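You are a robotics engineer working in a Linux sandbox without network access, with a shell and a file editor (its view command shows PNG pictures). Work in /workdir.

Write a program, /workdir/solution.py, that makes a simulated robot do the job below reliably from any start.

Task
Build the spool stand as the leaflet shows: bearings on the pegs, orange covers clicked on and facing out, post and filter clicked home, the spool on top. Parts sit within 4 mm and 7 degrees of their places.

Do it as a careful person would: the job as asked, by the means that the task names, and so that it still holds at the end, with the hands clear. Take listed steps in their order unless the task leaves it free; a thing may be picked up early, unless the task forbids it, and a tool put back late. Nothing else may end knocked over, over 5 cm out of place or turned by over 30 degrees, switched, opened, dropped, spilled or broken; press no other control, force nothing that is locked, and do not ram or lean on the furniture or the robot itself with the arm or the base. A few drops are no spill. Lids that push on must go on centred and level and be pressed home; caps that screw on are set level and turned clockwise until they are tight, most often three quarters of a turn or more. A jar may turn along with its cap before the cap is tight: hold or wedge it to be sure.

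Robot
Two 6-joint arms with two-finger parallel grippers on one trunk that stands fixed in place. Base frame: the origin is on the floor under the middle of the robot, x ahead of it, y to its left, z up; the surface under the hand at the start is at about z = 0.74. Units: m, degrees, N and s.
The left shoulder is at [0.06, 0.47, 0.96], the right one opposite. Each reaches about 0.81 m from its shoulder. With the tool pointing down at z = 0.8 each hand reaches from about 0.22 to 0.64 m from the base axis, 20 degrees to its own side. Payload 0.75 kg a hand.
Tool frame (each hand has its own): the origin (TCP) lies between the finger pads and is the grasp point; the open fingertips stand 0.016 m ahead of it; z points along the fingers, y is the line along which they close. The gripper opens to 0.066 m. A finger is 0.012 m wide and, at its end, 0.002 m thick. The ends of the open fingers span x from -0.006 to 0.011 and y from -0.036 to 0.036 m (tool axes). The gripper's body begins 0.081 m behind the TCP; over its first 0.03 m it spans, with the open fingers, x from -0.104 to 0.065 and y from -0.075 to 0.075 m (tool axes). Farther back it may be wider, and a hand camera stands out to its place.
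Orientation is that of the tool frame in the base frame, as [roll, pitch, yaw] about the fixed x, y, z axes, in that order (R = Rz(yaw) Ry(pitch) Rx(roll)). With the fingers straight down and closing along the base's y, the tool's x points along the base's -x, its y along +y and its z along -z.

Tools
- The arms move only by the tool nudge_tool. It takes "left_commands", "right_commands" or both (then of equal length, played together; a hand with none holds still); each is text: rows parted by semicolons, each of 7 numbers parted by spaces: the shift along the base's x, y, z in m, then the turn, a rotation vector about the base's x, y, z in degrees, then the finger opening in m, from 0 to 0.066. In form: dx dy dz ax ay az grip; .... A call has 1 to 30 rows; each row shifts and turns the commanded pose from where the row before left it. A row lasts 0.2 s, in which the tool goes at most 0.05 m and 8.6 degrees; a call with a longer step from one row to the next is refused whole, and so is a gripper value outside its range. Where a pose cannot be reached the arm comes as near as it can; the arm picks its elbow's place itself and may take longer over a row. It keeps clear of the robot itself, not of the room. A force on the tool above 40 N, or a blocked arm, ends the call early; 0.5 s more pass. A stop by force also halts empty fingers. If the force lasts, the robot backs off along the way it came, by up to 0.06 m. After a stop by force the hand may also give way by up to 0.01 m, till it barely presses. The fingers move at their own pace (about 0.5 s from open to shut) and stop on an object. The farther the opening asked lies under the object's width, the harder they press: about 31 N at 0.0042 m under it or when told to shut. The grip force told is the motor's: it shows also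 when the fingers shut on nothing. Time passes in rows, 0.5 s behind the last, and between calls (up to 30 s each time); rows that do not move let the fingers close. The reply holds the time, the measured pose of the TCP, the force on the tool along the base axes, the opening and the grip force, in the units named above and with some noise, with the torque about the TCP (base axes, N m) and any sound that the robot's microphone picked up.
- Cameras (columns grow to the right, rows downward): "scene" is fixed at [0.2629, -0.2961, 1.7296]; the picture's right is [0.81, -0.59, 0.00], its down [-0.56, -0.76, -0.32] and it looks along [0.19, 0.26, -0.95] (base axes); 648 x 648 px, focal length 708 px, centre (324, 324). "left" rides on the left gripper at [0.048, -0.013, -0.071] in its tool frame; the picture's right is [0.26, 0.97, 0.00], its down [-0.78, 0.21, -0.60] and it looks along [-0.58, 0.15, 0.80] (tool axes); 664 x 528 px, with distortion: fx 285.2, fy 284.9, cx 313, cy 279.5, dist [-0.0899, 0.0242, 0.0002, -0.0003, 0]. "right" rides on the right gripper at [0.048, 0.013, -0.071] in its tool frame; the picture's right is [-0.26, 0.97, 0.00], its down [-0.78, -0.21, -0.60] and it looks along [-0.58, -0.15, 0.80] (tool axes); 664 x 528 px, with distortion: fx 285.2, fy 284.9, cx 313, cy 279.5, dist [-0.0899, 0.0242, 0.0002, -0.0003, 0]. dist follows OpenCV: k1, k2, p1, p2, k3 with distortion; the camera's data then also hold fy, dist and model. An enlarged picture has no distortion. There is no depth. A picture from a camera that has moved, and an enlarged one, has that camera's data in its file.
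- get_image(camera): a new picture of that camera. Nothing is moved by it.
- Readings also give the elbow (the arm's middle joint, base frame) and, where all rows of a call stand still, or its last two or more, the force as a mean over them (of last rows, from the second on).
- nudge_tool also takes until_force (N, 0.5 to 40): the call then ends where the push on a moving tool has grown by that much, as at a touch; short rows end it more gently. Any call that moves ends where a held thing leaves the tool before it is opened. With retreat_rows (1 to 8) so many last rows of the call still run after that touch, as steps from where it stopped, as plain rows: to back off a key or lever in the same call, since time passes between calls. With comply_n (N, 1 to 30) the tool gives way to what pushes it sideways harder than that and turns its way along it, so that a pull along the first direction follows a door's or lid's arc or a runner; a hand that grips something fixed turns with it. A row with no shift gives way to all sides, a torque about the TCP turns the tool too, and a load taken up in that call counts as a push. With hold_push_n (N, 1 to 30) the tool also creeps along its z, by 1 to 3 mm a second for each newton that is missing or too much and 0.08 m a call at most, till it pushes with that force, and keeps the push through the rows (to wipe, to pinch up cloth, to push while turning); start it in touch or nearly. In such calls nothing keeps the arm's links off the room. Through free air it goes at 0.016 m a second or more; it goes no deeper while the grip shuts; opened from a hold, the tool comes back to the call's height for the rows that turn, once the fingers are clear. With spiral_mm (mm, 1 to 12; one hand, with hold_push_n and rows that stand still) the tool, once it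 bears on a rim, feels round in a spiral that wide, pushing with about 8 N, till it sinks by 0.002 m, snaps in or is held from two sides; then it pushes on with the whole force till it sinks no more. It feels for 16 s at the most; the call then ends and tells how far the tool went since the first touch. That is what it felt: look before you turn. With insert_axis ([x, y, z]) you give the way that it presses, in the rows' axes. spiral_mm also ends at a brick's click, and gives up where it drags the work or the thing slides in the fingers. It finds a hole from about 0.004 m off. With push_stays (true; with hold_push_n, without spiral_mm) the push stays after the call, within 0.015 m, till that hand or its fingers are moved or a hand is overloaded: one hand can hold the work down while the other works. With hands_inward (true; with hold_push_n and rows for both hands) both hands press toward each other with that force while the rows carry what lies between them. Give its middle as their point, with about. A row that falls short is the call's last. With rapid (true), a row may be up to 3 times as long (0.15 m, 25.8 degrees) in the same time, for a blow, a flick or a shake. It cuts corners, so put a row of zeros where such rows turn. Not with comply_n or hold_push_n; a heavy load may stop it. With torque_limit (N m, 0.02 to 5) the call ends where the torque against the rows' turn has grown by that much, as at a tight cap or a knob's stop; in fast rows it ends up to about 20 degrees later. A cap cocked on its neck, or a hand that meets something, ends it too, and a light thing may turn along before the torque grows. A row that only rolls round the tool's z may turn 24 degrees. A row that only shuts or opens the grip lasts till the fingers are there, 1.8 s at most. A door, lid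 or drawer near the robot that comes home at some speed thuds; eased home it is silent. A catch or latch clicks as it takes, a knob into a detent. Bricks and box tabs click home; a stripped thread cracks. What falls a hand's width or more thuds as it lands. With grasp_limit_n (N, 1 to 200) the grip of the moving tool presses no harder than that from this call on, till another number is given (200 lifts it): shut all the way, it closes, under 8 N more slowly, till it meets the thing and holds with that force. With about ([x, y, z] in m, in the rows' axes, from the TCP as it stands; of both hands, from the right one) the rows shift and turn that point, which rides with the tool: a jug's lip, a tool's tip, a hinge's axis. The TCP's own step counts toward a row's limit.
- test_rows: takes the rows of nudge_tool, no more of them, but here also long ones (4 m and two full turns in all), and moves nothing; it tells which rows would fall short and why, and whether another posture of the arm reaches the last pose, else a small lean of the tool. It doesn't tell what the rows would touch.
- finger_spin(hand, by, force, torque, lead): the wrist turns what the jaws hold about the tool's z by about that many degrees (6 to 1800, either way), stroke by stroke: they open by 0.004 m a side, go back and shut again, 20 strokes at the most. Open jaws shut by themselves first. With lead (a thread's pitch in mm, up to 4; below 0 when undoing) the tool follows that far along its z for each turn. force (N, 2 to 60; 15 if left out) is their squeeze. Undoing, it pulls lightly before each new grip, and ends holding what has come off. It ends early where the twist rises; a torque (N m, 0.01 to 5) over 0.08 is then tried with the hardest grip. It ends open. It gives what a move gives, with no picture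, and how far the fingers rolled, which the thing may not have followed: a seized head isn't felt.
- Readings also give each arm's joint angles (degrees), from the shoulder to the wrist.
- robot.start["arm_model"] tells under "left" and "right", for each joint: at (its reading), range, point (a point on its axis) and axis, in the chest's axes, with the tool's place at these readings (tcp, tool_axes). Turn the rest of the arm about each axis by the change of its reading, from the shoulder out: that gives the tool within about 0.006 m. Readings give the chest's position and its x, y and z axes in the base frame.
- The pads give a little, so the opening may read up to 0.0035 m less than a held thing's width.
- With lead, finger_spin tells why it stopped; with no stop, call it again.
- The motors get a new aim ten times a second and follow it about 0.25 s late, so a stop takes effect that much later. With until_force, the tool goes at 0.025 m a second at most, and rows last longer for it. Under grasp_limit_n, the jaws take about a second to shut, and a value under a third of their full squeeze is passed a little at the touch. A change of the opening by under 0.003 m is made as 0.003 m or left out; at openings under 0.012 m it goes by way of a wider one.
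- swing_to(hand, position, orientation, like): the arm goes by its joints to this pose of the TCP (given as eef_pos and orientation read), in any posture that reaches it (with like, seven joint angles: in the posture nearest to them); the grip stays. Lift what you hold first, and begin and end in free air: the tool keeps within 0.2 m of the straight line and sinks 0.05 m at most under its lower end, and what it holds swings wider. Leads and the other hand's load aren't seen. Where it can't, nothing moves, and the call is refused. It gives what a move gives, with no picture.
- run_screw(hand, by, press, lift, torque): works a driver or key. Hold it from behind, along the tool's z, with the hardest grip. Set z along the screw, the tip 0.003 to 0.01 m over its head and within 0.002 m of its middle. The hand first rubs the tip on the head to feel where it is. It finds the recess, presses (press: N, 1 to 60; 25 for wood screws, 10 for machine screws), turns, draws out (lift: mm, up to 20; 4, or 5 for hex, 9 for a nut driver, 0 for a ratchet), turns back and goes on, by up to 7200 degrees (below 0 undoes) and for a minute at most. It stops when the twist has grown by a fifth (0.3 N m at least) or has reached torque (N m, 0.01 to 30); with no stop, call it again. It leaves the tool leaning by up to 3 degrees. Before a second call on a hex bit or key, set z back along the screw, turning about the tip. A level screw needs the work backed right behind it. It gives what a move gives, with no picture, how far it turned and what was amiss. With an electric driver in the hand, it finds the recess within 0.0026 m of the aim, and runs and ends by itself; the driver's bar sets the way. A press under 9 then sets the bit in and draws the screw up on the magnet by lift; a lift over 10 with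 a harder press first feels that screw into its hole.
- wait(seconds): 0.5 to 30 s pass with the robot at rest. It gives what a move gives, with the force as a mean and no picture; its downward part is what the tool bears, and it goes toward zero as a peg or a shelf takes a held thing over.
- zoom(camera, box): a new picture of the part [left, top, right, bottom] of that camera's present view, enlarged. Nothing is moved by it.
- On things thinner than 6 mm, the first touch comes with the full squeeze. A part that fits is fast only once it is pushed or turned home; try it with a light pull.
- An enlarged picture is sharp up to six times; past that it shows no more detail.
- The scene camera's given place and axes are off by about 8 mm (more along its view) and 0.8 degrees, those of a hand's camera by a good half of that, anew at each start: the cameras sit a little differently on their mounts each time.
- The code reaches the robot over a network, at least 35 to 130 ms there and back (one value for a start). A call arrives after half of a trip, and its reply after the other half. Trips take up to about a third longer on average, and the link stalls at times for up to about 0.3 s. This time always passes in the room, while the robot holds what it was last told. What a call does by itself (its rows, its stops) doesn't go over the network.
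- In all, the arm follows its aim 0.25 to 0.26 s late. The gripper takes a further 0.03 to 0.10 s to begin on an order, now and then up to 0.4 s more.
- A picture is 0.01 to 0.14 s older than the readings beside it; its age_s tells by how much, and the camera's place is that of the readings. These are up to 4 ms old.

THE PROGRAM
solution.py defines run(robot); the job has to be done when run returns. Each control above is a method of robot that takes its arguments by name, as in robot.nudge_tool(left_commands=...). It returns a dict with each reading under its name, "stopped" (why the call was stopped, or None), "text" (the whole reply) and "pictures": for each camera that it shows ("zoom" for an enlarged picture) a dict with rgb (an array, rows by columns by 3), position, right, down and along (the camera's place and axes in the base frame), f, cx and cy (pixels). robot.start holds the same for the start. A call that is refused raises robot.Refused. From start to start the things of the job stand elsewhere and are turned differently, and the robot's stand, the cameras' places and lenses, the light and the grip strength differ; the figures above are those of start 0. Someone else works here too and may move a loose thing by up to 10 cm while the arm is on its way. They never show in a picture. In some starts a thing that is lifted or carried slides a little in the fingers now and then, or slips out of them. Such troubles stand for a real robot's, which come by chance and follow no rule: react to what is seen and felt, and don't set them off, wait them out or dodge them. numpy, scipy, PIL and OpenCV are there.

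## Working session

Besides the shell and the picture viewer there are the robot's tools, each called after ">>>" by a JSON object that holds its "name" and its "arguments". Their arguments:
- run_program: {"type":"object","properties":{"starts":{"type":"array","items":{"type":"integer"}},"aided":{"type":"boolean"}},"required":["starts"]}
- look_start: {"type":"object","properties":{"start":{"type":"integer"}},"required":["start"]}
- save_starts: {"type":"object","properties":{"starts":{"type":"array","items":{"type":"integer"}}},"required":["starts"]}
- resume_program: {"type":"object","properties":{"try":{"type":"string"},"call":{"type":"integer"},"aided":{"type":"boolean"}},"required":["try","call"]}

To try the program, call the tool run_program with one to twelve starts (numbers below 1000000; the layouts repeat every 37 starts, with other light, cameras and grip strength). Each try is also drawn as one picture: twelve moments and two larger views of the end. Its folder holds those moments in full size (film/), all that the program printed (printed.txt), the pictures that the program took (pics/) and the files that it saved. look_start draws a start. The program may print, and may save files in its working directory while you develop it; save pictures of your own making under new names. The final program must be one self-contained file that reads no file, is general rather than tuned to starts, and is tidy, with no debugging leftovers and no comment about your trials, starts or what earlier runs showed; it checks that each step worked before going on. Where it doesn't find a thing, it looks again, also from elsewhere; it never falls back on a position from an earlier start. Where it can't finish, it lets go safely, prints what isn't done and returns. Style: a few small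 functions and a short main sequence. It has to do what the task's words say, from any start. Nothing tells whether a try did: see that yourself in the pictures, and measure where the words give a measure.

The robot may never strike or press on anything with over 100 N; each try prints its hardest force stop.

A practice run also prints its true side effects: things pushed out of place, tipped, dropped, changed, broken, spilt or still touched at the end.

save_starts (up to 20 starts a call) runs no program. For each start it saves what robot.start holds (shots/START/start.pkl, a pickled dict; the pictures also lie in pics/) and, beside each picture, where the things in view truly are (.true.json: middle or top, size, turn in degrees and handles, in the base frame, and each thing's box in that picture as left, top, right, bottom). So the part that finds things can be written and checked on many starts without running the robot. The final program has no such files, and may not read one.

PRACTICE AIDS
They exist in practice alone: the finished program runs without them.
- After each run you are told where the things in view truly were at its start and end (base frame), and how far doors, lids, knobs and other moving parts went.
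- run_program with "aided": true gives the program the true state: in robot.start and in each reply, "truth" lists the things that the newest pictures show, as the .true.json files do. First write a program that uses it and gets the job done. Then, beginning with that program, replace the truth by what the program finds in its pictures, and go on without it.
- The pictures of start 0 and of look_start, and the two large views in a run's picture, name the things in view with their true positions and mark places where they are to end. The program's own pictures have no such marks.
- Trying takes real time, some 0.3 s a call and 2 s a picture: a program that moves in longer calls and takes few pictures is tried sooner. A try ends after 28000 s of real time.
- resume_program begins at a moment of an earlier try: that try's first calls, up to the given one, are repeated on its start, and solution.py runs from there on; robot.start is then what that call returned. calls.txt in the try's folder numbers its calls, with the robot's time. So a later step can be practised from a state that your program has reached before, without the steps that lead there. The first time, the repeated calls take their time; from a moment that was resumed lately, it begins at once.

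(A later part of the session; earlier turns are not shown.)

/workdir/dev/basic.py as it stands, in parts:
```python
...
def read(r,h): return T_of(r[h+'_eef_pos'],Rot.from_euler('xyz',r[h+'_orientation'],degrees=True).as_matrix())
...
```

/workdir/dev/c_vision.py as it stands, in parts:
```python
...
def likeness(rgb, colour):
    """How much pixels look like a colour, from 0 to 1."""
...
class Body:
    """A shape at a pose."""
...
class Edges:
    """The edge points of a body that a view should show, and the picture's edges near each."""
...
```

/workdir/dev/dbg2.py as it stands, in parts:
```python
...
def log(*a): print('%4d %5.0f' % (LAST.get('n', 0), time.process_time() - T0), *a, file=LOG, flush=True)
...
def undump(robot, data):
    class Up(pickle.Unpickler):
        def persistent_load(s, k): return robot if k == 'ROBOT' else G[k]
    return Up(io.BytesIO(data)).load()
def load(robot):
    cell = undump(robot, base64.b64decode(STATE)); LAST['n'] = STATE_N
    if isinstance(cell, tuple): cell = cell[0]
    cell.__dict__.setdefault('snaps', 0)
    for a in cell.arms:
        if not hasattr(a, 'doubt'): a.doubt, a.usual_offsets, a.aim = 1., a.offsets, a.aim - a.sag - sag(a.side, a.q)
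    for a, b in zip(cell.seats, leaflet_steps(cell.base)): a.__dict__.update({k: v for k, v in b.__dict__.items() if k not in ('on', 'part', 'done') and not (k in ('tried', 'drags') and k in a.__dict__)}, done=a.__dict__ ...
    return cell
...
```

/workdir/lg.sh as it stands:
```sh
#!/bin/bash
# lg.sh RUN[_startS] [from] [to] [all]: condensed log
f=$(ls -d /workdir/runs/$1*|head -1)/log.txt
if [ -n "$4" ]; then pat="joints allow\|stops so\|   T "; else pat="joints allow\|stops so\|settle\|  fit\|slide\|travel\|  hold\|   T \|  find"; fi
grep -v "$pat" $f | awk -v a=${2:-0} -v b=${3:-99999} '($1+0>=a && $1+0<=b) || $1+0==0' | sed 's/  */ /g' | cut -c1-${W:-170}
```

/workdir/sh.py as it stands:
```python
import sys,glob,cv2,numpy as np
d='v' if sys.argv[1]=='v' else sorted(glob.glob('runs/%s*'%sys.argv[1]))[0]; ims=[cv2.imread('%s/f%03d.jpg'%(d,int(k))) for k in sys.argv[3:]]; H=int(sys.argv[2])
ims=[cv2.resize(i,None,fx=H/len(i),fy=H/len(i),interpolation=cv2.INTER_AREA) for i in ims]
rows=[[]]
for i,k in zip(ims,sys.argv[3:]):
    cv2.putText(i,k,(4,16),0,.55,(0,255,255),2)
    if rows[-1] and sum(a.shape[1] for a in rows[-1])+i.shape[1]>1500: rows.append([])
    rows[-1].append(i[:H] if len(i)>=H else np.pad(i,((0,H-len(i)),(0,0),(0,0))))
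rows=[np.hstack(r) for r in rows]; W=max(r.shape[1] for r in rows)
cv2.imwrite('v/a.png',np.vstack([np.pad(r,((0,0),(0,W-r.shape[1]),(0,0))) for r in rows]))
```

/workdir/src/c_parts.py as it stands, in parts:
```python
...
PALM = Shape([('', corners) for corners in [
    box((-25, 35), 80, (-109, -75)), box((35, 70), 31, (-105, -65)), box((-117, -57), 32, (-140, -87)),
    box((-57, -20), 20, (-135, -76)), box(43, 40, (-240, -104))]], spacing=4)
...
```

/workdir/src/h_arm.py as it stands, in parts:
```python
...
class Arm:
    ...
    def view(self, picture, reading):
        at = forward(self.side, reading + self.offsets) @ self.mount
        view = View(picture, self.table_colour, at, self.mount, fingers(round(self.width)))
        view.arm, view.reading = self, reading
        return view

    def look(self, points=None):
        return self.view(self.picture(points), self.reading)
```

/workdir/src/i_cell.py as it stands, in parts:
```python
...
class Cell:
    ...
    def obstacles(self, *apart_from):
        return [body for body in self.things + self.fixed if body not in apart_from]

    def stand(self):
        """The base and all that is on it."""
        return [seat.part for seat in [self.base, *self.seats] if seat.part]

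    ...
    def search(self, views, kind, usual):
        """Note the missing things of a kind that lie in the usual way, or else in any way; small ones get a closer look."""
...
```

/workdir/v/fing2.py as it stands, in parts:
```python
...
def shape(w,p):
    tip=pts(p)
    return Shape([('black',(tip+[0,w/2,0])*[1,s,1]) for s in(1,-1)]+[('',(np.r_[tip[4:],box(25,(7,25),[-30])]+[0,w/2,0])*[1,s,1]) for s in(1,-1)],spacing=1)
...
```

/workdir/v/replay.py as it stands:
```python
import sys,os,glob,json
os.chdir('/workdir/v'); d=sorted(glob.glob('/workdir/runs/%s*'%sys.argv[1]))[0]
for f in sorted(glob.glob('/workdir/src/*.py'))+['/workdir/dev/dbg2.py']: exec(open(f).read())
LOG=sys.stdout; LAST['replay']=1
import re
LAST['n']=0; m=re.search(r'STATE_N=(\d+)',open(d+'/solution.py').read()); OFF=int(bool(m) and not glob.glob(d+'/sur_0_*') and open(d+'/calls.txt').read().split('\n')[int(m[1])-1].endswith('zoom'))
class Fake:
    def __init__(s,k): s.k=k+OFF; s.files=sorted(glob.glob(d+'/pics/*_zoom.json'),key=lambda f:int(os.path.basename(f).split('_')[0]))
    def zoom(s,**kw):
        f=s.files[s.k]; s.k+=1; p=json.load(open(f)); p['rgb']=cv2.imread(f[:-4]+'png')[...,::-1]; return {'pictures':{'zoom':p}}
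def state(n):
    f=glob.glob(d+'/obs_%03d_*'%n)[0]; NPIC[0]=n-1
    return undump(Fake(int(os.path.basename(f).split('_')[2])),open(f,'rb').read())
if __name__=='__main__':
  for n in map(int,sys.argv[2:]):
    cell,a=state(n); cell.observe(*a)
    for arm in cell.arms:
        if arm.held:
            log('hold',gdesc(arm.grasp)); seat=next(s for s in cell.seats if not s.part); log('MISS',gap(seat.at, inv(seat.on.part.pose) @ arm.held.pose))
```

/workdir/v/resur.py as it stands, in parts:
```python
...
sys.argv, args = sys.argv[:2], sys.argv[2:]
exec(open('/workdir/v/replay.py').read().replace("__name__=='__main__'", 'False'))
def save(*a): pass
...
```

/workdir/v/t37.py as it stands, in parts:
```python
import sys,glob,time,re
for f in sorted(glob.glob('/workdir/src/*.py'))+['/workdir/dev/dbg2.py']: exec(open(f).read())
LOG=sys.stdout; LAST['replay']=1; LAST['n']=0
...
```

```bash
cd /workdir && W=190 ./lg.sh 046_start53 849 905 all; echo ......; W=190 ./lg.sh 046_start23 1086 1215 all
```

```text
 849 317 fit f193 bas 0.96 cov 0.93 pos 0.86 fra 0.78 fra 0.79 bea 0.22 cov 0.95 bea 0.52 fin 0.94 fra[ 0.2 0.3 1.2 2.8 0.2 -0.1] fra[ 0.5 0.3 1.2 1.9 -0.2 -0.5]
 849 317 MISS [-0. -0.4 -0.1 0.4 -0.1 -0.6] tilt 0 0
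 849 317 DONE 8 post
 849 317 route filter 4.1 1 at [-9.5 0. 33.2] z [ 0.9 -0. -0.5] y [0. 1. 0.] w 25 tw 0 => None
 851 317 travel left [ 290. 400. 1040.] miss [ 4.3 3.8 -4.5 -0.2 0. -0.6] q [ 16. -24. 118. -1. 83. 16.]
 852 317 travel right [ 351. -207.1 804. ] miss [ 0.8 -1. -0.8 -0.3 -0.2 -0. ] q [ 50. 39. 89. -16. 79. -26.]
 853 317 fit f194 fil 0.92 fil[-0.1 -1.2 -0. 0. -0. -0.1] R[ 0.3 0. -2.1 -0. 0.2 -0. ]
 854 317 slide right [ 349.1 -222.2 779.7] miss [-1.1 0.1 -1.3 -0. 0.1 0.1] F [1.5 2.8 3.8]
 856 317 settle right True miss [ 0.3 0.2 0.7 0.9 0.6 -0.6] F [-2.3 -2.7 -0.7]
 857 317 fit f195 fil 0.90
 858 317 slide right [ 348.1 -232.3 760.8] miss [1. 0.9 1. 0.2 0.5 0.2] F [1.4 2.2 4. ]
 859 317 settle right True miss [ 0.5 0.3 -0.4 0.1 0.6 0. ] F [-1. -0.6 3.5]
 860 317 fit f196 fil 0.90
 860 317 settle right True miss [ 0.6 0.1 -0.7 -0.1 0.7 -0. ] F [-1. -0.6 3.5]
 861 317 grip right 0 22.9 F [-2.4 -4.8 4.5]
 862 317 slide right [ 348.3 -232.8 779.8] miss [-1.3 -0.6 -0.2 0.1 -0. 0. ] F [ 7.1 7.9 -8.2]
 863 317 slide right [ 347. -233.3 814.7] miss [ 0.5 1.2 -0.1 0.3 -0. 0.3] F [ 0.3 0.7 -7.1]
 864 317 fit f197 fil 0.89 fil[ 0.5 -0. -0.5 0.4 0.8 0.5]
 864 317 hold right at [-8.9 0. 33.3] z [ 0.9 0. -0.5] y [-0. 1. -0.] w 25 tw 0
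 864 317 route filter 2.9 1 at [-8.9 0. 33.3] z [ 0.9 0. -0.5] y [-0. 1. -0.] w 25 tw 0 => None
 865 318 travel right [ 555.9 -311.3 910.2] miss [ 0.2 -2.3 1. -0.2 -0.1 -0.3] q [ -2. 36. 86. 66. 72. -117.]
 866 318 fit f198 pos 0.78 fil 0.88 bas[ 0. -1.7 0. 0. 0. 0.7] fil[-0.2 0. 0.4 0.4 -1.3 0.1] R[ 0.8 0.7 0.5 0.3 -0.3 -0.2]
 866 318 TROUBLE the base is not where it was < sight_stand < offer
 867 318 grip left 66 65.9 F [ 7.8 -3.4 3.6]
 868 318 grip left 66 65.9 F [ 8.4 -2.9 2.9]
 869 318 slide left [ 291.9 403.8 1080.3] miss [-0.6 -1.3 -1.2 0.2 -0. 0. ] F [ 1.4 -0.4 -6.2]
 870 318 grip right 0 22.9 F [-9.7 -0.2 2.8]
 871 318 slide right [ 555.5 -313.6 950.2] miss [ 0.2 1.2 -2.5 -0.1 0.2 -0.1] F [ 1.6 0.4 -7.4]
 872 318 fit f199 fil 0.92
 872 318 hold right at [-8.6 0. 33.4] z [ 0.9 0. -0.5] y [-0. 1. -0.] w 24 tw 0
 873 318 travel left [ 290. 400. 1040.] miss [ 0. 1.3 -0.2 -0.1 -0.2 -0.1] q [ 17. -24. 118. -1. 83. 17.]
 875 318 travel right [ 290. -400. 1040.] miss [-1.2 2.6 -1. 0.2 0.2 0.1] q [ 18. -24. 118. -1. 84. 18.]
 876 318 travel left [ 330. 130. 1020.] miss [ 0. -2.3 -2.7 0.6 0.4 -0.2] q [53. 14. 79. -2. 85. 53.]
 878 318 travel left [280. 170. 980.] miss [ 0.7 0.6 3.1 -0.4 -0.6 0.3] q [50. 8. 96. 7. 83. 48.]
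 880 318 travel left [420. 110. 980.] miss [-0.7 1.2 0.6 -0.1 0.3 0.2] q [ 54. 19. 85. -27. 61. 65.]
 882 318 travel left [ 400. 320. 1060.] miss [ 0.6 -0.6 1.3 0.1 0. -0.2] q [ 32. -14. 110. -18. 59. 38.]
 884 318 travel left [ 310. 380. 1000.] miss [ 0.3 1.1 -2.9 -0.3 -0.1 0.3] q [ 20. -18. 121. -1. 74. 21.]
 886 318 travel left [ 290. 400. 1040.] miss [ 0.6 0.7 -0.3 0.4 0.2 -0.2] q [ 18. -24. 118. -1. 84. 18.]
 887 318 travel right [ 330. -130. 1020.] miss [-1.3 1.3 -1. -0.2 0. 0.2] q [53. 14. 80. -2. 85. 53.]
 889 319 travel right [ 280. -170. 980.] miss [ 0.6 -2. 1.1 0.3 -0.5 -0.5] q [49. 8. 96. 7. 82. 49.]
 891 319 travel right [ 420. -110. 980.] miss [ 1.3 1.3 1.5 0. 0.3 -0.1] q [ 54. 19. 84. -27. 61. 64.]
 893 319 travel right [ 400. -320. 1060.] miss [-0.6 0.4 -1.1 0.2 -0. -0. ] q [ 32. -14. 111. -18. 59. 38.]
 895 319 travel right [ 310. -380. 1000.] miss [-0.6 -0.6 1.2 -0.1 -0.1 0.1] q [ 21. -18. 121. -1. 75. 21.]
 897 319 travel right [ 290. -400. 1040.] miss [ 0.1 0.4 -1.5 0. -0.1 0.3] q [ 18. -24. 118. -1. 83. 18.]
 897 320 SURVEY base[ 484. -295. 758.] choc[ 546. -524. 750.] spoo[ 546. -524. 817.] leaf[ 780. -309. 872.] rack[571. -84. 746.] filt[ 281. -400. 1022.] hold[ 450. -424. 750.]
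 897 320 route filter 2.8 1 at [-8.6 0. 33.4] z [ 0.9 0. -0.5] y [-0. 1. -0.] w 24 tw 0 => None
 899 320 travel right [ 556.9 -310.6 910.3] miss [ 0.2 -1. 1.3 -0.3 -0.1 -0.3] q [ -1. 36. 85. 65. 72. -116.]
 900 320 fit f200 pos 0.77 fil 0.86 bas[-0.2 -1. 0. 0. 0. 0.3]
 900 320 TROUBLE the base is not where it was < sight_stand < offer
 901 320 grip left 66 65.9 F [ 1.4 -1.6 -5.2]
 902 320 grip left 66 65.9 F [ 1.1 -1.2 -6.3]
 903 320 slide left [ 288.4 400.4 1084.8] miss [ 0.9 -2. -4.1 0.2 0.8 0. ] F [-5.3 2.7 -5.3]
 904 320 grip right 0 22.9 F [-11.3 -1. 2.8]
 905 320 slide right [ 556.8 -311.5 950.6] miss [ 0.3 0.4 -2.7 0.2 0.1 0.1] F [ 1.6 0.6 -8.2]
......
1086 390 fit f242 bas 0.92 fra 0.94 fra 0.88 bea 0.70 cov 0.91 bea 0.68 pos 0.92 fil 0.72 cov 0.92 fin 0.81 fra[0.1 0.4 1. 2. 0.1 0.1] fra[ 0.1 -0.1 0.9 3.2 -0.1 -0.2] fil[ 0.1 0.1 0.4 -0.2 
1086 390 MISS [ 0.6 -0.4 -0. -0.2 -0.9 -0.4] tilt 1 0
1086 390 DONE 9 filter
1086 390 route spool 1.7 1 at [-0.9 62.6 -0. ] z [-0.3 -1. -0. ] y [-0. 0. 1.] w 45 tw 0 => None
1088 391 travel left [ 290. 400. 1040.] miss [ 2.2 0.4 -4.9 -0.3 -0.4 -0.3] q [ 17. -24. 119. -1. 82. 17.]
1089 391 travel right [ 511. -372.5 927.9] miss [-1.2 1.3 -2.4 0.2 0.3 0.3] q [14. 15. 98. -5. 53. 21.]
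1090 391 fit f243 spo 0.51 spo[-1.2 -0.4 -0. 0.1 -0. 1. ] R[-0.8 0.3 0. 2.2 0.3 -0.5]
1091 391 slide right [ 516.9 -373.7 900.8] miss [ 0.2 -0.8 -0.8 -0.2 0.3 -0.1] F [3.5 1.3 4.1]
1091 391 settle right True miss [ 0.2 -0.8 -0.8 -0.2 0.3 -0.1] F [3.5 1.3 4.1]
1092 391 fit f244 spo 0.38 spo[-0.3 3.6 -0.1 0.5 -0. 2.9]
1093 391 slide right [ 522.2 -370.9 879.5] miss [ 0.7 -0.5 0.8 -0.1 -0.1 -0.4] F [2.3 0.6 3.1]
1094 391 settle right True miss [ 0.6 -0.6 0.6 -0.1 0. -0.4] F [ 1.4 0.3 -2.9]
1095 391 fit f245 spo 0.41 spo[-0.4 0.9 -0.1 -0.1 0. -0.9]
1096 391 settle right True miss [-0.6 0.3 -0.6 0.5 0.6 0.4] F [-8.5 -1.2 1.6]
1097 391 grip right 0 45.6 F [-7.8 -1.8 1.2]
1098 391 slide right [ 521.4 -369.9 898.9] miss [-0.7 -0.7 -1.5 -0.2 0.6 -0. ] F [ 1.3 0.1 -10.8]
1099 391 slide right [ 520.6 -370.6 932.4] miss [-0.5 0.4 -1.8 0.2 0.4 0.1] F [ 2.1 0.3 -10.5]
1100 391 fit f246 spo 0.52 spo[-0.4 0.3 -0.4 2.3 -1.7 0.8]
1100 391 hold right at [-0.9 62.1 -0.7] z [-0.2 -1. 0. ] y [0. 0. 1.] w 45 tw 0
1100 391 route spool 1.5 1 at [-0.9 62.1 -0.7] z [-0.2 -1. 0. ] y [0. 0. 1.] w 45 tw 0 => None
1101 391 travel right [ 544.7 -155.1 979. ] miss [-0.1 1.8 1.9 0.6 0.6 0. ] q [ 28. 55. 17. 14. 104. -62.]
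1102 392 fit f247 bas 0.00 fra 0.00 bea 0.43 cov 0.11 spo 0.34 bas[ 0.6 -1. 0. 0. 0. 1.3] spo[ 1.1 0.7 1.8 -1.1 -2.7 -2.1]
1102 392 TROUBLE the base is not where it was < sight_stand < offer
1103 392 grip left 66 66.0 F [ 8.3 -3.6 2.9]
1104 392 grip left 66 66.0 F [ 8.1 -3.1 3.4]
1105 392 slide left [ 289.4 400.6 1080.1] miss [-1.2 0.6 -0.4 0.2 0.4 0.1] F [ 1.3 -1.3 -6.1]
1106 392 grip right 0 45.6 F [-12.2 -5.6 -5.4]
1107 392 slide right [ 544.2 -152.9 1020.7] miss [-7.5 -6.1 -2.8 0.4 -1.2 -0.1] F [ 3.8 2.3 -8.8]
1108 393 fit f248 spo 0.56 spo[ 0.2 0.2 -1.6 2.4 1.7 1.2]
1108 393 hold right at [ 2.4 62.3 0.6] z [ 0.2 -1. -0. ] y [-0. 0. -1.] w 47 tw 0
1109 393 travel left [ 290. 400. 1040.] miss [ 1. 0.6 -3.1 0.3 0.9 -0.3] q [ 17. -23. 118. -1. 84. 17.]
1110 393 > right hand out of reach, approached as far as the arm can: row 1 (row 1: the arm is stretched; short by 0.008 m and 1.0 degrees)
1110 393 travel right [ 290. -400. 1040.] miss [246.5 240.1 -21.2 10.2 -7.6 94.7] q [ 28. 54. 12. 14. 109. -61.]
1111 393 travel left [ 330. 130. 1020.] miss [-1.3 -0.8 1.8 0.3 -0.8 -0. ] q [53. 13. 80. -3. 85. 53.]
1113 393 travel left [280. 170. 980.] miss [ 0.8 1.7 1.6 -0.4 -0.4 0.5] q [49. 8. 96. 8. 82. 48.]
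1115 393 travel left [420. 110. 980.] miss [-0.8 -1.6 -0. -0.2 0.4 -0.3] q [ 54. 19. 85. -27. 61. 64.]
1117 393 travel left [ 400. 320. 1060.] miss [ 1.1 0.1 1.1 0.1 -0.4 0.1] q [ 32. -14. 110. -18. 59. 38.]
1119 393 travel left [ 310. 380. 1000.] miss [-1.3 -0.1 -0.7 -0. -0.1 -0. ] q [ 21. -19. 121. -1. 75. 21.]
1121 393 travel left [ 290. 400. 1040.] miss [ 0. -0.6 -1.4 0. 0.6 -0.1] q [ 18. -24. 118. -1. 84. 18.]
1122 393 > right hand out of reach, approached as far as the arm can: row 1 (row 1: the arm is stretched; short by 0.018 m and 3.0 degrees)
1123 393 travel right [ 330. -130. 1020.] miss [ 21.3 -19.5 -2.2 -1.7 -2.1 15.4] q [50. 13. 82. -4. 83. 35.]
1125 393 travel right [ 280. -170. 980.] miss [-0.4 -1. 2.3 2.4 -0. 14.4] q [50. 8. 95. 8. 83. 34.]
1127 393 travel right [ 420. -110. 980.] miss [-1.4 0.8 -2.4 -5.7 0.4 10.4] q [ 54. 19. 85. -27. 60. 53.]
1129 393 travel right [ 400. -320. 1060.] miss [ 2. 0.3 3.1 -4.4 -0.4 7.5] q [ 32. -14. 110. -18. 59. 29.]
1131 393 travel right [ 310. -380. 1000.] miss [-1.8 1.4 -0.4 -0.3 -0.1 5.8] q [ 21. -18. 121. -1. 75. 15.]
1133 393 travel right [ 290. -400. 1040.] miss [-0.1 -1.2 0.3 0. -0.1 2.2] q [ 17. -24. 118. -1. 84. 15.]
1133 400 find base 1 0.23[ 857. -322. 758.] 0.22[ 868. -207. 758.] 0.22[245. -65. 758.] 0.14[ 825. -353. 758.] 0.13[ 507. -179. 758.] 0.11[ 521. -605. 758.]
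1133 400 SURVEY base[ 547. -179. 758.] choc[ 523. -373. 750.] spoo[ 278. -403. 979.] leaf[ 890. -150. 872.] rack[594. 173. 746.] hold[ 361. -209. 750.]
1133 400 route spool inf
1134 401 travel right [360. 0. 920.] miss [-0.9 -0.6 -0.2 -0.1 0. 0.5] q [59. 33. 70. -4. 63. 14.]
1135 401 slide right [360. 0. 875.] miss [ 1.1 -0.6 0.8 -0. -0.2 -0. ] F [1.7 1.2 2.1]
1136 401 grip right 58.6 58.2 F [-2.7 -4.4 1.4]
1137 401 slide right [353.8 -9.5 919.3] miss [ 2.1 0.8 2.4 0.3 -0.2 -0.5] F [ 2.5 3.8 -6.6]
1137 401 SET DOWN right
1137 401 TROUBLE the spool has to be taken in another way < fetch < g
1138 401 grip left 66 66.0 F [ 0.4 -0.5 -6.6]
1139 401 grip left 66 66.0 F [ 0.4 -0.5 -6.9]
1140 401 slide left [ 288.1 399.5 1083.7] miss [ 2.1 -0.7 -3.2 0.3 0.7 0.1] F [-5.6 1.5 -7. ]
1141 401 grip right 58.6 58.2 F [ 2.3 3.1 -6.7]
1142 401 grip right 58.6 58.2 F [ 2.2 3.3 -6. ]
1143 401 slide right [346.9 -16.8 965.2] miss [-0.4 0.1 1.3 0.1 -0.1 -0.2] F [ 1.3 1.3 -6.6]
1144 401 travel left [ 290. 400. 1040.] miss [ 0. 2.1 3.6 0.1 -0.6 -0.2] q [ 17. -25. 118. -1. 84. 17.]
1145 401 travel right [ 290. -400. 1040.] miss [ 1. -0.4 -0. 0.2 -0. -0.3] q [ 17. -24. 118. -1. 83. 18.]
1146 401 travel left [ 330. 130. 1020.] miss [-1.5 -2.1 -2.5 0.2 0.1 -0. ] q [53. 14. 80. -2. 85. 53.]
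1148 401 travel left [280. 170. 980.] miss [ 1. 0.2 2.9 -0.5 -0.5 0.5] q [50. 8. 96. 8. 82. 49.]
1150 401 travel left [420. 110. 980.] miss [-1. 1.4 -1. 0.4 0.3 -0.2] q [ 54. 19. 85. -28. 61. 64.]
1152 401 travel left [ 400. 320. 1060.] miss [ 1.1 -0.7 2.1 -0.1 -0.1 0.1] q [ 32. -14. 110. -18. 59. 38.]
1154 401 travel left [ 310. 380. 1000.] miss [-1.8 0.1 -1.4 -0.1 -0.2 -0. ] q [ 21. -19. 121. -1. 74. 21.]
1156 401 travel left [ 380. 0. 1000.] miss [ 0.1 0.4 2.1 0.1 0.3 -0.2] q [ 59. 47. 27. -8. 100. 57.]
1158 401 travel left [ 520. 220. 1000.] miss [ 3.6 2.5 -2.8 0.3 -0. 0.3] q [ 32. 22. 74. -12. 68. 35.]
1160 401 travel left [ 450. 520. 1020.] miss [-1.8 -2.9 1.6 -0.5 -0.3 0.1] q [ -9. -6. 107. 4. 59. -10.]
1162 401 travel left [ 270. 520. 1000.] miss [-0.4 1.5 -1. -0. 0.3 -0.3] q [-13. -23. 125. -1. 83. -13.]
1164 401 travel left [ 290. 400. 1040.] miss [-1.2 -2.2 -0.5 0.1 0.2 0.2] q [ 18. -24. 118. -1. 84. 19.]
1165 401 travel right [ 330. -130. 1020.] miss [-0.9 0.6 -2.3 -0.3 0.2 0.3] q [53. 14. 80. -2. 85. 53.]
1167 401 travel right [ 280. -170. 980.] miss [ 1.7 -0.4 2.1 0.1 -0. -0.4] q [49. 8. 95. 8. 83. 48.]
1169 401 travel right [ 420. -110. 980.] miss [-0.3 1.6 0.4 0. -0.3 0.1] q [ 54. 19. 85. -28. 60. 65.]
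1171 401 travel right [ 400. -320. 1060.] miss [ 0.7 -0.7 0.6 0. -0.1 -0. ] q [ 32. -14. 110. -18. 59. 38.]
1173 401 travel right [ 310. -380. 1000.] miss [-0.8 -0.8 -0.9 -0.1 0.3 0.1] q [ 20. -18. 121. -1. 75. 21.]
1175 401 travel right [ 380. 0. 1000.] miss [-2. 0.5 1.8 0.1 -0.1 0.3] q [59. 46. 30. -9. 99. 57.]
1177 402 travel right [ 520. -220. 1000.] miss [ 2.8 -1.5 -0.9 -0.3 -0.3 -0.3] q [ 32. 22. 74. -12. 68. 36.]
1179 402 travel right [ 450. -520. 1020.] miss [-0.6 1.5 -0.2 0.2 0.2 0.2] q [ -9. -5. 106. 4. 60. -10.]
1181 402 travel right [ 270. -520. 1000.] miss [-0.6 -0.3 -0.1 -0.2 0.1 0.2] q [-12. -23. 125. -1. 83. -12.]
1183 402 travel right [ 290. -400. 1040.] miss [-1.4 1.1 -0.6 0.2 0.2 -0.2] q [ 18. -24. 118. -1. 84. 18.]
1183 408 find spool 1 0.62[365. -8. 817.] 0.07[342. -35. 817.]
1183 408 SURVEY base[ 544. -179. 758.] leaf[ 890. -150. 872.] rack[592. 173. 746.] hold[ 361. -209. 750.] choc[365. -8. 750.] spoo[365. -8. 817.]
1183 408 route spool 2.7 1 at [-0.9 62.6 -0. ] z [-0.3 -1. -0. ] y [-0. 0. 1.] w 45 tw 0 => None
1184 408 travel right [355.6 -15.9 927.9] miss [ 0.2 -1.3 -0.2 0.1 -0.3 0.4] q [58. 29. 75. -5. 61. 17.]
1185 408 fit f249 spo 0.53 spo[ 0.5 -1.1 -0.1 0.1 0.1 1.2] R[-1.6 0.8 -4.9 2.3 0.2 -0.5]
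1186 408 slide right [361.7 -12.3 900.8] miss [ 2.4 -0.6 1.3 0.1 -0.1 -0.3] F [0.6 1.5 4. ]
1187 408 settle right True miss [-0.2 -0.3 0.8 0.1 0.6 -0. ] F [ 1.7 2.7 -2.7]
1188 408 fit f250 spo 0.43 spo[-2.1 1.7 -0.2 0.1 0.1 1.3] R[-0.3 -0.1 -1.2 0.2 0. -0. ]
1189 408 slide right [363.7 -6.8 879.3] miss [ 0.3 0.1 1. -0.1 -0.2 -0.2] F [1.2 1.5 4.5]
1189 408 settle right True miss [ 0.3 0.1 1. -0.1 -0.2 -0.2] F [1.2 1.5 4.5]
1190 408 fit f251 spo 0.56 spo[ 0.2 0.7 -0.1 -0.5 -0.5 -1.5]
1193 408 settle right True miss [ 0.6 0.4 0. 0.9 -0.2 0. ] F [-0.8 0.1 -0.9]
1194 408 grip right 0 44.8 F [-4.2 -7.1 1.2]
1195 408 slide right [363.7 -5.4 899.5] miss [-0.2 -1.5 -6.9 -0.7 0.4 0. ] F [ 0.8 1.4 -10.6]
1196 408 slide right [363.4 -6.9 927.5] miss [-0.2 -0.2 -3.6 -0.3 0.3 -0.2] F [ 1.7 2.9 -11.5]
1197 409 fit f252 spo 0.60 spo[-0.1 -0. -0.1 1.1 1.6 0.1]
1197 409 hold right at [-0.6 62.5 -0.2] z [-0.3 -1. 0. ] y [0. 0. 1.] w 45 tw 0
1197 409 route spool 1.1 1 at [-0.6 62.5 -0.2] z [-0.3 -1. 0. ] y [0. 0. 1.] w 45 tw 0 => None
1198 409 travel right [ 543.1 -156.5 979.4] miss [ 0.8 -1.2 2.2 0.2 0.5 -0.4] q [ 27. 46. 34. 16. 94. -64.]
1199 409 fit f253 bas 0.19 spo 0.37 spo[ 0.8 0.1 0.9 -1.1 -2.1 -2.8]
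1199 409 TROUBLE the base is not where it was < sight_stand < offer
1200 409 grip left 66 66.0 F [ 0.8 -0.9 -6.2]
1201 409 grip left 66 66.0 F [ 0.6 -0.9 -4.9]
1202 409 slide left [ 286.5 397.8 1084.8] miss [ 3. -0.4 -4.3 0.3 0.8 0.1] F [-6.3 1.8 -6.9]
1203 409 grip right 0 44.8 F [-21.6 -10.3 -9.1]
1204 409 slide right [ 543.9 -157.7 1021.5] miss [-2.9 -0.8 -3. 0.1 0.1 0.2] F [ 1.5 0.4 -1.5]
1205 410 travel left [ 290. 400. 1040.] miss [-0.2 1.4 2.7 -0.1 -0.3 -0.2] q [ 17. -25. 118. -1. 84. 17.]
1206 410 travel right [300. 90. 921.] miss [-2.9 1.7 2.1 -0.1 -0.2 0.5] q [69. 48. 43. -6. 76. 24.]
1207 410 slide right [300. 90. 876.] miss [ 2.1 -1.3 -0.5 -0.3 -0.3 0.2] F [-1.2 -3.5 0. ]
1208 410 grip right 57 57.0 F [-3.6 -4.9 0.4]
1209 410 slide right [293.1 80.7 918.8] miss [ 2.1 1.3 1.8 0.3 0.1 -0.2] F [ 2.9 6.1 -5.4]
1209 410 SET DOWN right
1210 410 travel right [ 290. -400. 1040.] miss [ 0.1 0.9 0.4 -0.2 -0.3 -0.2] q [ 18. -24. 118. -1. 83. 18.]
1211 410 travel left [ 330. 130. 1020.] miss [-0.8 0.1 -1.7 0.2 -0.1 -0. ] q [53. 14. 80. -3. 84. 53.]
1213 410 travel left [280. 170. 980.] miss [ 0.4 0.3 2.4 -0.1 -0.4 0.3] q [50. 8. 96. 8. 83. 49.]
1215 410 travel left [420. 110. 980.] miss [-0.3 0.3 -1. 0.1 0.3 -0.2] q [ 54. 19. 85. -27. 60. 64.]
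```

```bash
cd /workdir && cat src/e_kin.py src/c_parts.py; grep -h "out of reach\|short by" runs/04*/log.txt | cut -c1-170 | sed 's/^ *[0-9]* *[0-9]* *//' | sort | uniq -c | sort -rn | head -20
```

```text
# -------------------------------------------------------------- kinematics

LIMITS = np.array([[-175, 175], [-100, 68], [27, 172], [-165, 165], [10, 118], [-165, 165]], float)
UPPER_ARM, ELBOW_BEND, FOREARM, HAND = 305.94, 11.31, 300.0, 199.8
WEIGHTS, GIVE = np.array([0, 0, 2.08, 0, -0.41, 0, 1]) / 1.745, np.array([0, 0.17, 0.2, 0.21, 0.03, 0])
TOOL = pose(HAND * X, np.c_[-Z, Y, X])


def shoulder(side):
    """The side is 1 for the right arm and -1 for the left."""
    return np.array([59.7, -470.0 * side, 960.2])


def links(side, q):
    """The poses of an arm's six links and of its tool."""
    steps = [pose(shoulder(side)) @ turn(side * q[0] * Z), turn(q[1] * Y), pose([60, 0, 300]) @ turn((q[2] - 90) * Y),
             turn(side * q[3] * X), pose(FOREARM * X) @ turn(q[4] * Y), turn(side * q[5] * X), TOOL]
    return list(itertools.accumulate(steps, np.matmul))


def forward(side, q):
    return links(side, q)[-1]


def backward(side, T):
    """The joint angles for a tool pose, with the elbow up; stretched out if it is too far."""
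    wrist = T[:3, 3] - HAND * T[:3, 2] - shoulder(side)
    d, a, b = norm(wrist), UPPER_ARM, FOREARM
    heading = np.degrees(np.arctan2(wrist[1], wrist[0]))
    rise, near, bend = np.degrees(np.arccos(np.clip(
        [wrist[2] / d, (a * a + d * d - b * b) / (2 * a * d), (a * a + b * b - d * d) / (2 * a * b)], -1, 1)))
    R = (turn(heading * Z) @ turn((rise - near - bend + 90) * Y))[:3, :3].T @ T[:3, :3] @ TOOL[:3, :3].T
    wrist = [side * np.arctan2(R[1, 0], -R[2, 0]), np.arccos(np.clip(R[0, 0], -1, 1)), side * np.arctan2(R[0, 1], R[0, 2])]
    return np.r_[side * heading, rise - near - ELBOW_BEND, 180 + ELBOW_BEND - bend, np.degrees(wrist)]


def sag(side, q):
    """How far the arm's weight pulls each joint from its aim."""
    heights = np.array([[link[2, 3] for link in links(side, q + step)] for step in np.eye(7, 6)]) @ WEIGHTS
    return GIVE * (heights[6] - heights[:6])


def strain(side, T):
    """A cost that grows as a tool pose takes the joints to their limits."""
    q = backward(side, T)
    slack = np.minimum(q - LIMITS[:, 0], LIMITS[:, 1] - q)
    return np.exp(-slack / 12).sum() + (q[3] / 150) ** 2 + (q[5] / 300) ** 2 if slack.min() > 0 else np.inf
# ------------------------------------------------------------------- parts

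def lying(rotation, height=0.0):
    return turn(rotation), height


FLAT = lying(0 * X)


class Kind(Shape):
    """A shape that can be looked for.

    clue: a colour, where that is on the part, and about how wide it shows.
    rests: each way in which it may lie, the usual one first, as a turn and a height over the table.
    twins: turns that leave it the same.
    pinches: a point, an axis and a width at which fingers can hold it. depths: how far their tips go past that point.
    sure: the share of its outline that has to show from afar. yaws: the headings at which it is looked for.
    """

    def __init__(self, name, solids, marks=(), clue=None, rests=(FLAT,), twins=(SAME,), pinches=(), depths=(1, 3, 6),
                 sure=0.4, yaws=range(0, 360, 10), spacing=1.5):
        super().__init__(solids, marks, spacing)
        self.name, self.clue, self.sure, self.yaws = name, clue, sure, yaws
        self.twins, self.pinches, self.depths = twins, pinches, depths
        self.rests = [pose((TABLE + height - apply(T, self.corners)[:, 2].min()) * Z) @ T for T, height in rests]


def on_sheet(outline):
    return apply(pose([0, -96.5, 0]) @ turn(54.3 * X), outline)


def across(points):
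    return points[:, [0, 2, 1]]


HALF_TURNS, HALF_ROUND = (SAME, turn(180 * Z)), range(0, 180, 10)
SHEET = turn(54.3 * X)[:3, 2]

BASE = Kind(
    'base',
    [('wood', box(70, (-119.8, 74.9), (3.5, 15))), ('black', box(26.5, 32, (15, 33.4))),
     ('black', box(14, (-107.3, -85.3), (15, 29.4)))],
    [('any', rectangle(5.1, 26.9, 33.4) + 13.25 * s * X, Z) for s in (-1, 1)]
    + [('any', rectangle(9.75, 6.7, 29.4) - 96.3 * Y, Z)],
    clue=('black', (0, 0, 28), 62), rests=[lying(0 * X, 3.5)], pinches=[((0, 0, 28), X, 53)], depths=[4], sure=0.5, spacing=2)
FRAME = Kind(
    'frame',
    [('teal', corners) for corners in [
        drum(14, (0, 7), -40), drum(14, (0, 7), 40), box(40, (-14, 1.9), (0, 7)), box(21.9, (-13.9, -4.2), (7, 15.3)),
        np.r_[box(25, (-32.2, -14), (0, 7)), box(23.65, (-34, -14), (1, 6))],
        *(np.r_[drum(3.8, (7, 19.4), x, 16), ring(3.15, 20.5, x, 16)] for x in (-40, 40))]],
    clue=('teal', (0, -10, 7), 56), rests=[FLAT, lying(155 * X), lying(-90 * X), lying(-129 * X)],
    pinches=[((0, -24, 5.5), X, 50), ((0, -16, 5.5), Y, 36), ((-39, 0, 5.5), Y, 28), ((39, 0, 5.5), Y, 28),
             ((0, -8, 7.6), Z, 15.3), ((0, -25, 3.5), Z, 7)])
COVER = Kind(
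    'cover', [('orange', np.r_[drum(14, (0, 9), -40), drum(14, (0, 9), 40)])],
    [('any', ring(radius, 9, x), Z) for x in (-40, 40) for radius in (7.7, 8.7)],
    clue=('orange', (0, 0, 6), 56), rests=[lying(a * X) for a in (0, 180, 90, -90)], twins=HALF_TURNS, yaws=HALF_ROUND,
    pinches=[((x, 0, 6), Y, 28) for x in (-35, 0, 35)] + [((0, y, 4.5), Z, 9) for y in (-9, 9)])
BEARING = Kind(
    'bearing', [('steel', drum(11, (-3.5, 3.5)))],
    [(colour, ring(radius, 3.5 * s), s * Z) for s in (-1, 1) for colour, radius in (('red', 9.3), ('steel', 6))],
    clue=('red', (0, 0, 3.5), 12), rests=[FLAT, lying(90 * X)], yaws=range(0, 180, 20),
    twins=[turn(a * Z) @ flip for a in range(0, 360, 15) for flip in (SAME, turn(180 * X))],
    pinches=[((0, 0, z), X, 22) for z in (0, 2.5)], depths=(3, 5.5), sure=0.28)
POST = Kind(
    'post',
    [('white', box(11, 8, (14, 58))), ('white', box(8, 5, (0, 14))),
     ('white', np.r_[box(6, 3.25, (58, 67)), box(5.2, 2.45, (58, 68.5))])],
    clue=('grey', (0, 0, 36), 36), rests=[lying(90 * X), lying(90 * Y)], twins=HALF_TURNS,
    pinches=[((0, 0, z), axis, width) for z in (50, 25) for axis, width in ((X, 22), (Y, 16))])
FILTER = Kind(
    'filter', [('green', box(11.2, 10.2, (0, 17.6))), ('green', across(drum(11, (-12, 12))) + 23.6 * Z)],
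    [('wood', across(ring(8.4, 12.5 * s)) + 23.6 * Z, s * Y) for s in (-1, 1)],
    clue=('green', (0, 0, 17), 30), rests=[lying(90 * Y), lying(82 * X), FLAT], twins=HALF_TURNS,
    pinches=[((0, 0, 9), X, 22.4), ((0, 0, 9), Y, 20.4), ((0, 0, 23.6), Y, 25), ((0, 0, 21), X, 22.4)])
SPOOL = Kind(
    'spool',
    [('black', drum(70, (19.65, 22.5), 0, 72)), ('black', drum(70, (-22.5, -19.65), 0, 72)),
     ('purple', drum(58, (-19.65, 19.65), 0, 72))],
    [('any', ring(26, 22.5 * s), s * Z) for s in (-1, 1)],
    clue=('purple', (0, 0, 0), 60), rests=[lying(90 * X, 7), lying(90 * X), FLAT], twins=(SAME, turn(180 * Y)),
    pinches=[((0, 52, 0), Z, 45)], depths=[6], spacing=3)
RACK = Kind('rack', [('black', box(98, 18, (0, 5)))] + [('', drum(6, (5, 12), x, 8)) for x in (-78, -26, 26, 78)],
            clue=('black', (0, 0, 5), 78), yaws=HALF_ROUND, twins=HALF_TURNS, spacing=3)
HOLDER_SOLIDS = [('dull', box(25, 25, (0, 5))), ('dull', box(14, 11, (5, 19)))]
HOLDER = Kind('holder', HOLDER_SOLIDS)
HELD_POST = Kind('post in its holder', [*HOLDER_SOLIDS, ('white', box(11, 8, (19, 63.5))), ('white', box(6, 3.25, (63.5, 74)))],
                 clue=('grey', (0, 0, 15), 56), yaws=HALF_ROUND)
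CHOCK = Kind('chock', [('', box(55, 36, (0, 20)))], spacing=4)
LEAFLET = Kind(
    'leaflet', [('pale', np.r_[on_sheet(box(210, (0, 326), [0])), box(210, [96.5], [0])])],
    [('black', on_sheet(rectangle((104, 171), (27, 67), 0)), SHEET), ('wood', on_sheet(rectangle((79, 174), (10, 84), 0)), SHEET),
     ('black', on_sheet(ring(23, 0) + [-19, 66, 0]), SHEET), ('black', on_sheet(ring(16, 0) + [-147, 59, 0]), SHEET)],
    clue=('purple', on_sheet([-24, 68, 0]), 18), yaws=range(-130, -46, 4), spacing=8)

SHELVES = {BASE: 15, RACK: 12}
STAND = Body(Shape([('', box((-100, 172), 500, (700, 834)))], spacing=10), SAME)
NEIGHBOUR = Shape([('', box((200, 900), (0, 400), (700, 805)))], spacing=10)
WRIST = Shape([('', box((120, 330), 38, 38))], spacing=6)
PALM = Shape([('', corners) for corners in [
    box((-25, 35), 80, (-109, -75)), box((35, 70), 31, (-105, -65)), box((-117, -57), 32, (-140, -87)),
    box((-57, -20), 20, (-135, -76)), box(43, 40, (-240, -104))]], spacing=4)
PADS, EYE = pose([3.6, 0, 12]), np.array([48, 0, -71])


@functools.cache
def fingers(opening):
    sections = [box(x, np.add(y, opening / 2), [z]) for x, y, z in [
        ((-1.4, 8.6), (0, 2), 16), ((-14.1, 15.7), (3.5, 17.5), -20), ((-17, 17.3), (4.3, 21), -28),
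        ((-27, 28), (6, 25.5), -48), (20, (6.5, 25.5), -72)]]
    pieces = [('black', sections[:2]), ('', sections[1:3]), ('', sections[2:])]
    return Shape([(colour, np.vstack(piece) * [1, s, 1]) for colour, piece in pieces for s in (-1, 1)])


      1 > right hand out of reach, approached as far as the arm can: row 1 (row 1: the arm is stretched; short by 0.018 m and 3.0 degrees)
      1 > right hand out of reach, approached as far as the arm can: row 1 (row 1: the arm is stretched; short by 0.008 m and 1.0 degrees)
```

```bash
cd /workdir && python3 sh.py 046_start23 400 247 253 && cp v/a.png v/b.png && python3 sh.py 046_start53 400 198 && python3 -c "
import cv2,numpy as np
a=cv2.imread('/workdir/v/a.png');b=cv2.imread('/workdir/v/b.png');cv2.imwrite('/workdir/v/a.png',np.hstack([b,a]))"
```

```text
(no output)
```

View /workdir/v/a.png

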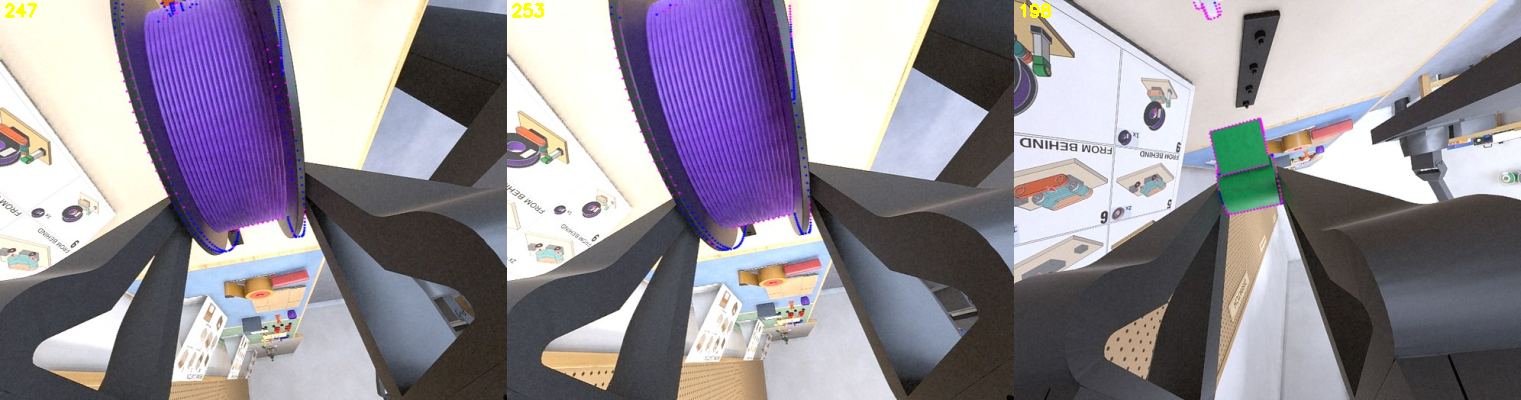

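```bash
cd /workdir && cat > v/t40.py <<'E'
import sys,os,glob,json,re
os.chdir('/workdir/v')
for f in sorted(glob.glob('/workdir/src/*.py'))+['/workdir/dev/dbg2.py']: exec(open(f).read())
rows=[]
for d in sorted(glob.glob('/workdir/runs/04[456]_*')):
    if not os.path.exists(d+'/log.txt'): continue
    L=open(d+'/log.txt').read().split('\n')
    for i,l in enumerate(L):
        m=re.search(r'fit f(\d+)',l)
        if not m or 'travel' not in L[i-1]: continue
        fs=glob.glob(d+'/obs_%s_*'%m[1])
        if not fs: continue
        try: cell,a=undump(None,open(fs[0],'rb').read())
        except Exception as e: continue
        if a[2] is not None or a[3]!=20 or not a[0][0].held: continue
        arm=a[0][0]
        v=arm.view(dict(rgb=np.ones((528,664,3)),f=250.,cx=313,cy=279.5),arm.reading)
        n=[Edges(v,p,cell.obstacles()+[Body(PALM,arm.pose)]).border.sum() for p in cell.stand()]
        rows.append((sum(n),n[0],arm.held.shape.name,d[14:],re.sub(' +',' ',l)[10:190]))
rows.sort()
for r in rows[:45]: print(*r)
print(len(rows))
E
export OMP_NUM_THREADS=1 OPENBLAS_NUM_THREADS=1; python3 v/t40.py; python3 -c "
import json,glob
f=sorted(glob.glob('/workdir/runs/046_start23/pics/*_zoom.json'))[0]; print(f,json.load(open(f)))
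import cv2; print(cv2.imread(f[:-4]+'png').shape)"
```

```text
31 1 spool 046_start23 it f247 bas 0.00 fra 0.00 bea 0.43 cov 0.11 spo 0.34 bas[ 0.6 -1. 0. 0. 0. 1.3] spo[ 1.1 0.7 1.8 -1.1 -2.7 -2.1]
32 17 spool 046_start23 it f253 bas 0.19 spo 0.37 spo[ 0.8 0.1 0.9 -1.1 -2.1 -2.8]
34 5 filter 046_start53 it f198 pos 0.78 fil 0.88 bas[ 0. -1.7 0. 0. 0. 0.7] fil[-0.2 0. 0.4 0.4 -1.3 0.1] R[ 0.8 0.7 0.5 0.3 -0.3 -0.2]
35 6 filter 046_start53 it f202 pos 0.75 fil 0.89 R[ 1.1 0.1 0.7 0.2 -0.2 -0.2]
37 7 filter 046_start53 it f200 pos 0.77 fil 0.86 bas[-0.2 -1. 0. 0. 0. 0.3]
87 87 spool 045_start22 it f219 bas 0.95 spo 0.89 bas[ 1.2 -0.4 0. -0. 0. 0.2]
95 95 spool 046_start53 it f239 bas 0.95 spo 0.72
126 81 spool 046_start38 it f227 bas 0.94 fra 0.00 bea 0.45 cov 0.50 spo 0.78 bas[-0.8 0.6 0. 0. -0. 0.2] spo[ 2.4 0. 4.3 0. -0.8 0.1] R[ 0. 0.3 0.9 0.3 -0.3 -0. ]
128 128 spool 044_start19 it f079 bas 0.78 spo 0.79
139 139 spool 046_start11 it f215 bas 0.97 spo 0.84 bas[ 0.1 1.2 0. -0. 0. 0.2]
162 42 spool 045_start3 it f227 bas 0.76 pos 0.89 fil 0.00 spo 0.88 spo[ 0.4 0. 3.7 0. -0.4 -0. ]
185 185 frame 045_start24 t f021 bas 0.97 fra 0.79 fra[-0.1 0.1 0.1 -2. 0.4 -0.2] R[-0. 0. 1.1 -0.1 0.2 -0. ]
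189 103 spool 046_start47 it f228 bas 0.69 spo 0.89 bas[ 0.1 -6.1 -0. -0. -0. 0.4] R[-2.4 0. -0.8 -0.2 -1.7 0.1]
196 100 spool 045_start21 it f221 bas 0.93 spo 0.87 bas[-1.4 -2.3 -0. 0. -0. -0.1] spo[-0.2 -0.1 4.5 -0.3 -2.7 1.4] R[-0.9 -0.6 -0.2 -0.5 0.6 -0. ]
199 199 frame 045_start23 t f021 bas 0.97 fra 0.68 bas[-1. 0.3 -0. -0. 0. 0.2] R[-1.1 -0.4 -2.1 0.3 -0.3 -0.1]
201 201 frame 046_start38 it f023 bas 0.96 fra 0.68 bas[-0.9 0.4 -0. 0. -0. 0. ] fra[ 1.2 -0.3 4.4 0.8 -0. -0.4]
203 203 frame 046_start9 t f021 bas 0.96 fra 0.51 fra[-1.2 -0.7 0. 2.6 0.5 0.8] R[ 0.1 0.1 1.4 0.2 0.2 -0. ]
206 206 frame 045_start26  f021 bas 0.97 fra 0.95 fra[-0.1 -0.2 0.5 1.4 -0.3 -0.3]
207 207 frame 045_start25 t f021 bas 0.96 fra 0.90 fra[-0. 0.1 0.1 -2.6 0.2 -0.2] R[ 0.1 0.1 1.6 0.2 -0.3 -0. ]
209 209 frame 045_start21  f021 bas 0.97 fra 0.61 fra[-0.2 -0.8 0.8 1.2 -0.7 -0. ]
218 218 frame 045_start20  f021 bas 0.95 fra 0.58 fra[-0.3 -0.3 1. 1.5 -0.6 -0.3]
221 221 frame 046_start13 t f021 bas 0.94 fra 0.72 fra[-0.1 0.1 0. -1.4 0.1 -0. ]
224 224 frame 046_start23 t f025 bas 0.93 fra 0.60 fra[1.9 0.1 3.6 0.8 0.4 0.2] R[-0.5 -0.1 -1.7 0.2 -0. -0.1]
240 93 spool 045_start26 it f217 bas 0.81 pos 0.90 fil 0.24 spo 0.79 bas[ 0.3 -2.4 0. 0. -0. -0.4] R[-1. 0.1 1.2 -0.2 0.5 -0.1]
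244 112 spool 045_start24 it f229 bas 0.93 pos 0.88 fil 0.20 spo 0.77 bas[-0.9 -0.3 0. 0. -0. -0.3] R[-0.1 -0.3 0.9 -0.4 0.1 -0.1]
245 245 frame 046_start45 t f021 bas 0.97 fra 0.93
251 251 frame 045_start3 it f026 bas 0.98 fra 0.92 bas[ 1. -1.3 -0. 0. -0. 0.2]
256 165 frame 045_start24 it f043 bas 0.93 fra 0.92 fra 0.84 R[ 0.1 0.2 0.9 -0. 0.1 -0. ]
260 260 frame 046_start47  f021 bas 0.97 fra 0.73 R[-0.2 0. 1.3 -0. -0. 0. ]
264 264 frame 045_start22  f022 bas 0.97 fra 0.69 bas[-1.3 -0.4 0. -0. -0. 0. ] R[0.2 0.6 2.7 0.3 0.2 0. ]
266 266 frame 046_start53 t f025 bas 0.97 fra 0.73 bas[-0.7 0.9 0. -0. -0. -0.1] R[-0.4 0.3 1.3 -0. 0.5 -0. ]
276 188 frame 046_start13 it f040 bas 0.87 fra 0.91 fra 0.77 bas[-0.3 0.8 -0. 0. -0. -0.1]
278 144 filter 045_start3 it f213 bas 0.86 pos 0.86 fil 0.86 bas[-0.8 -0.9 0. 0. -0. 0.1] fil[-2.4 -0.1 3.2 0.1 -1.4 0.2]
287 131 spool 046_start13 it f210 bas 0.95 pos 0.91 fil 0.22 spo 0.88 bas[ 0.1 -1.1 -0. 0. -0. -0.1]
293 135 spool 045_start25 it f218 bas 0.93 pos 0.89 fil 0.29 spo 0.70 R[-0.3 -0.2 0.9 -0. -0.1 -0. ]
297 297 frame 046_start39 it f023 bas 0.97 fra 0.70 fra[-0. -0.4 0. 1.1 0.1 0. ]
299 299 frame 046_start11 t f021 bas 0.97 fra 0.72 fra[-0.1 -0.3 -0.1 1.3 0.3 -0.1]
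304 19 filter 045_start26 it f202 bas 0.77 fra 0.95 bea 0.75 bea 0.57 cov 0.95 pos 0.77 fil 0.88 bas[-2.1 0.3 0. -0. -0. 0.6] fra[-0.2 0.1 0.1 1.7 -0.1 0.3] fil[-0.8 -0. 1.5 0.1 -3.9 -0.4] R[ 1.2 0.1 -0.2 0
305 151 spool 046_start9 it f214 bas 0.95 pos 0.83 fil 0.28 spo 0.85 bas[ 1.2 -2.3 0. 0. 0. 0. ] R[-0.9 0.5 1.7 0.3 0.5 0. ]
307 175 frame 046_start23 it f048 bas 0.95 fra 0.92 fra 0.81 R[-0.1 -0.2 -1.3 0.2 -0.1 -0. ]
308 180 frame 045_start26 it f044 bas 0.96 fra 0.91 fra 0.55 fra[-0.1 0.2 0. 0.9 -0.1 0.2]
313 152 spool 045_start20 it f214 bas 0.95 pos 0.79 fil 0.31 spo 0.79 bas[ 1.1 -3.3 0. 0. 0. -0. ] R[-1.3 0.4 0.7 0.1 0.7 -0. ]
313 180 frame 045_start20 it f041 bas 0.97 fra 0.94 fra 0.72 fra[ 0.6 0.1 0.2 0.9 -0.4 0.4]
313 182 frame 045_start25 it f041 bas 0.96 fra 0.94 fra 0.85 R[ 0. 0.1 1.8 0.3 -0.4 -0. ]
318 143 filter 045_start20 it f198 bas 0.92 cov 0.90 pos 0.78 fil 0.93 bas[-3. -0.6 0. 0. -0. -0.1] fil[-0.6 -0.2 1.1 -0. -1.1 0.2] R[-1.8 0.2 -0.4 0.1 1.5 0.7]
182
/workdir/runs/046_start23/pics/005_zoom.json {'position': [0.2775, 0.1148, 1.0871], 'right': [-0.2514, 0.9679, -0.0004], 'down': [0.7479, 0.1945, 0.6348], 'along': [0.6145, 0.1592, -0.7727], 'f': 261.3, 'cx': 311.7, 'cy': 276.5, 'age_s': 0.039}
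(524, 664, 3)
```

```bash
cd /workdir && cat > v/t41.py <<'E'
import sys
sys.argv=['x','046_start23']
exec(open('/workdir/v/replay.py').read().split("if __name__")[0])
out=[]
for n in (244,246):
    cell,a=state(n); arm=a[0][0]; v=arm.look(a[2]); print(arm.table_colour)
    im=np.uint8(np.clip(v.rgb*arm.table_colour,0,255))
    out+= [im, np.uint8(v.likeness('black')[...,None].repeat(3,2)*255)]
out=[cv2.resize(i,None,fx=300/len(i),fy=300/len(i)) for i in out]
cv2.imwrite('a.png',np.hstack([i[:299] for i in out])[...,::-1])
E
python3 v/t41.py
```

```text
[105. 101.  88.]
[105. 101.  88.]
```

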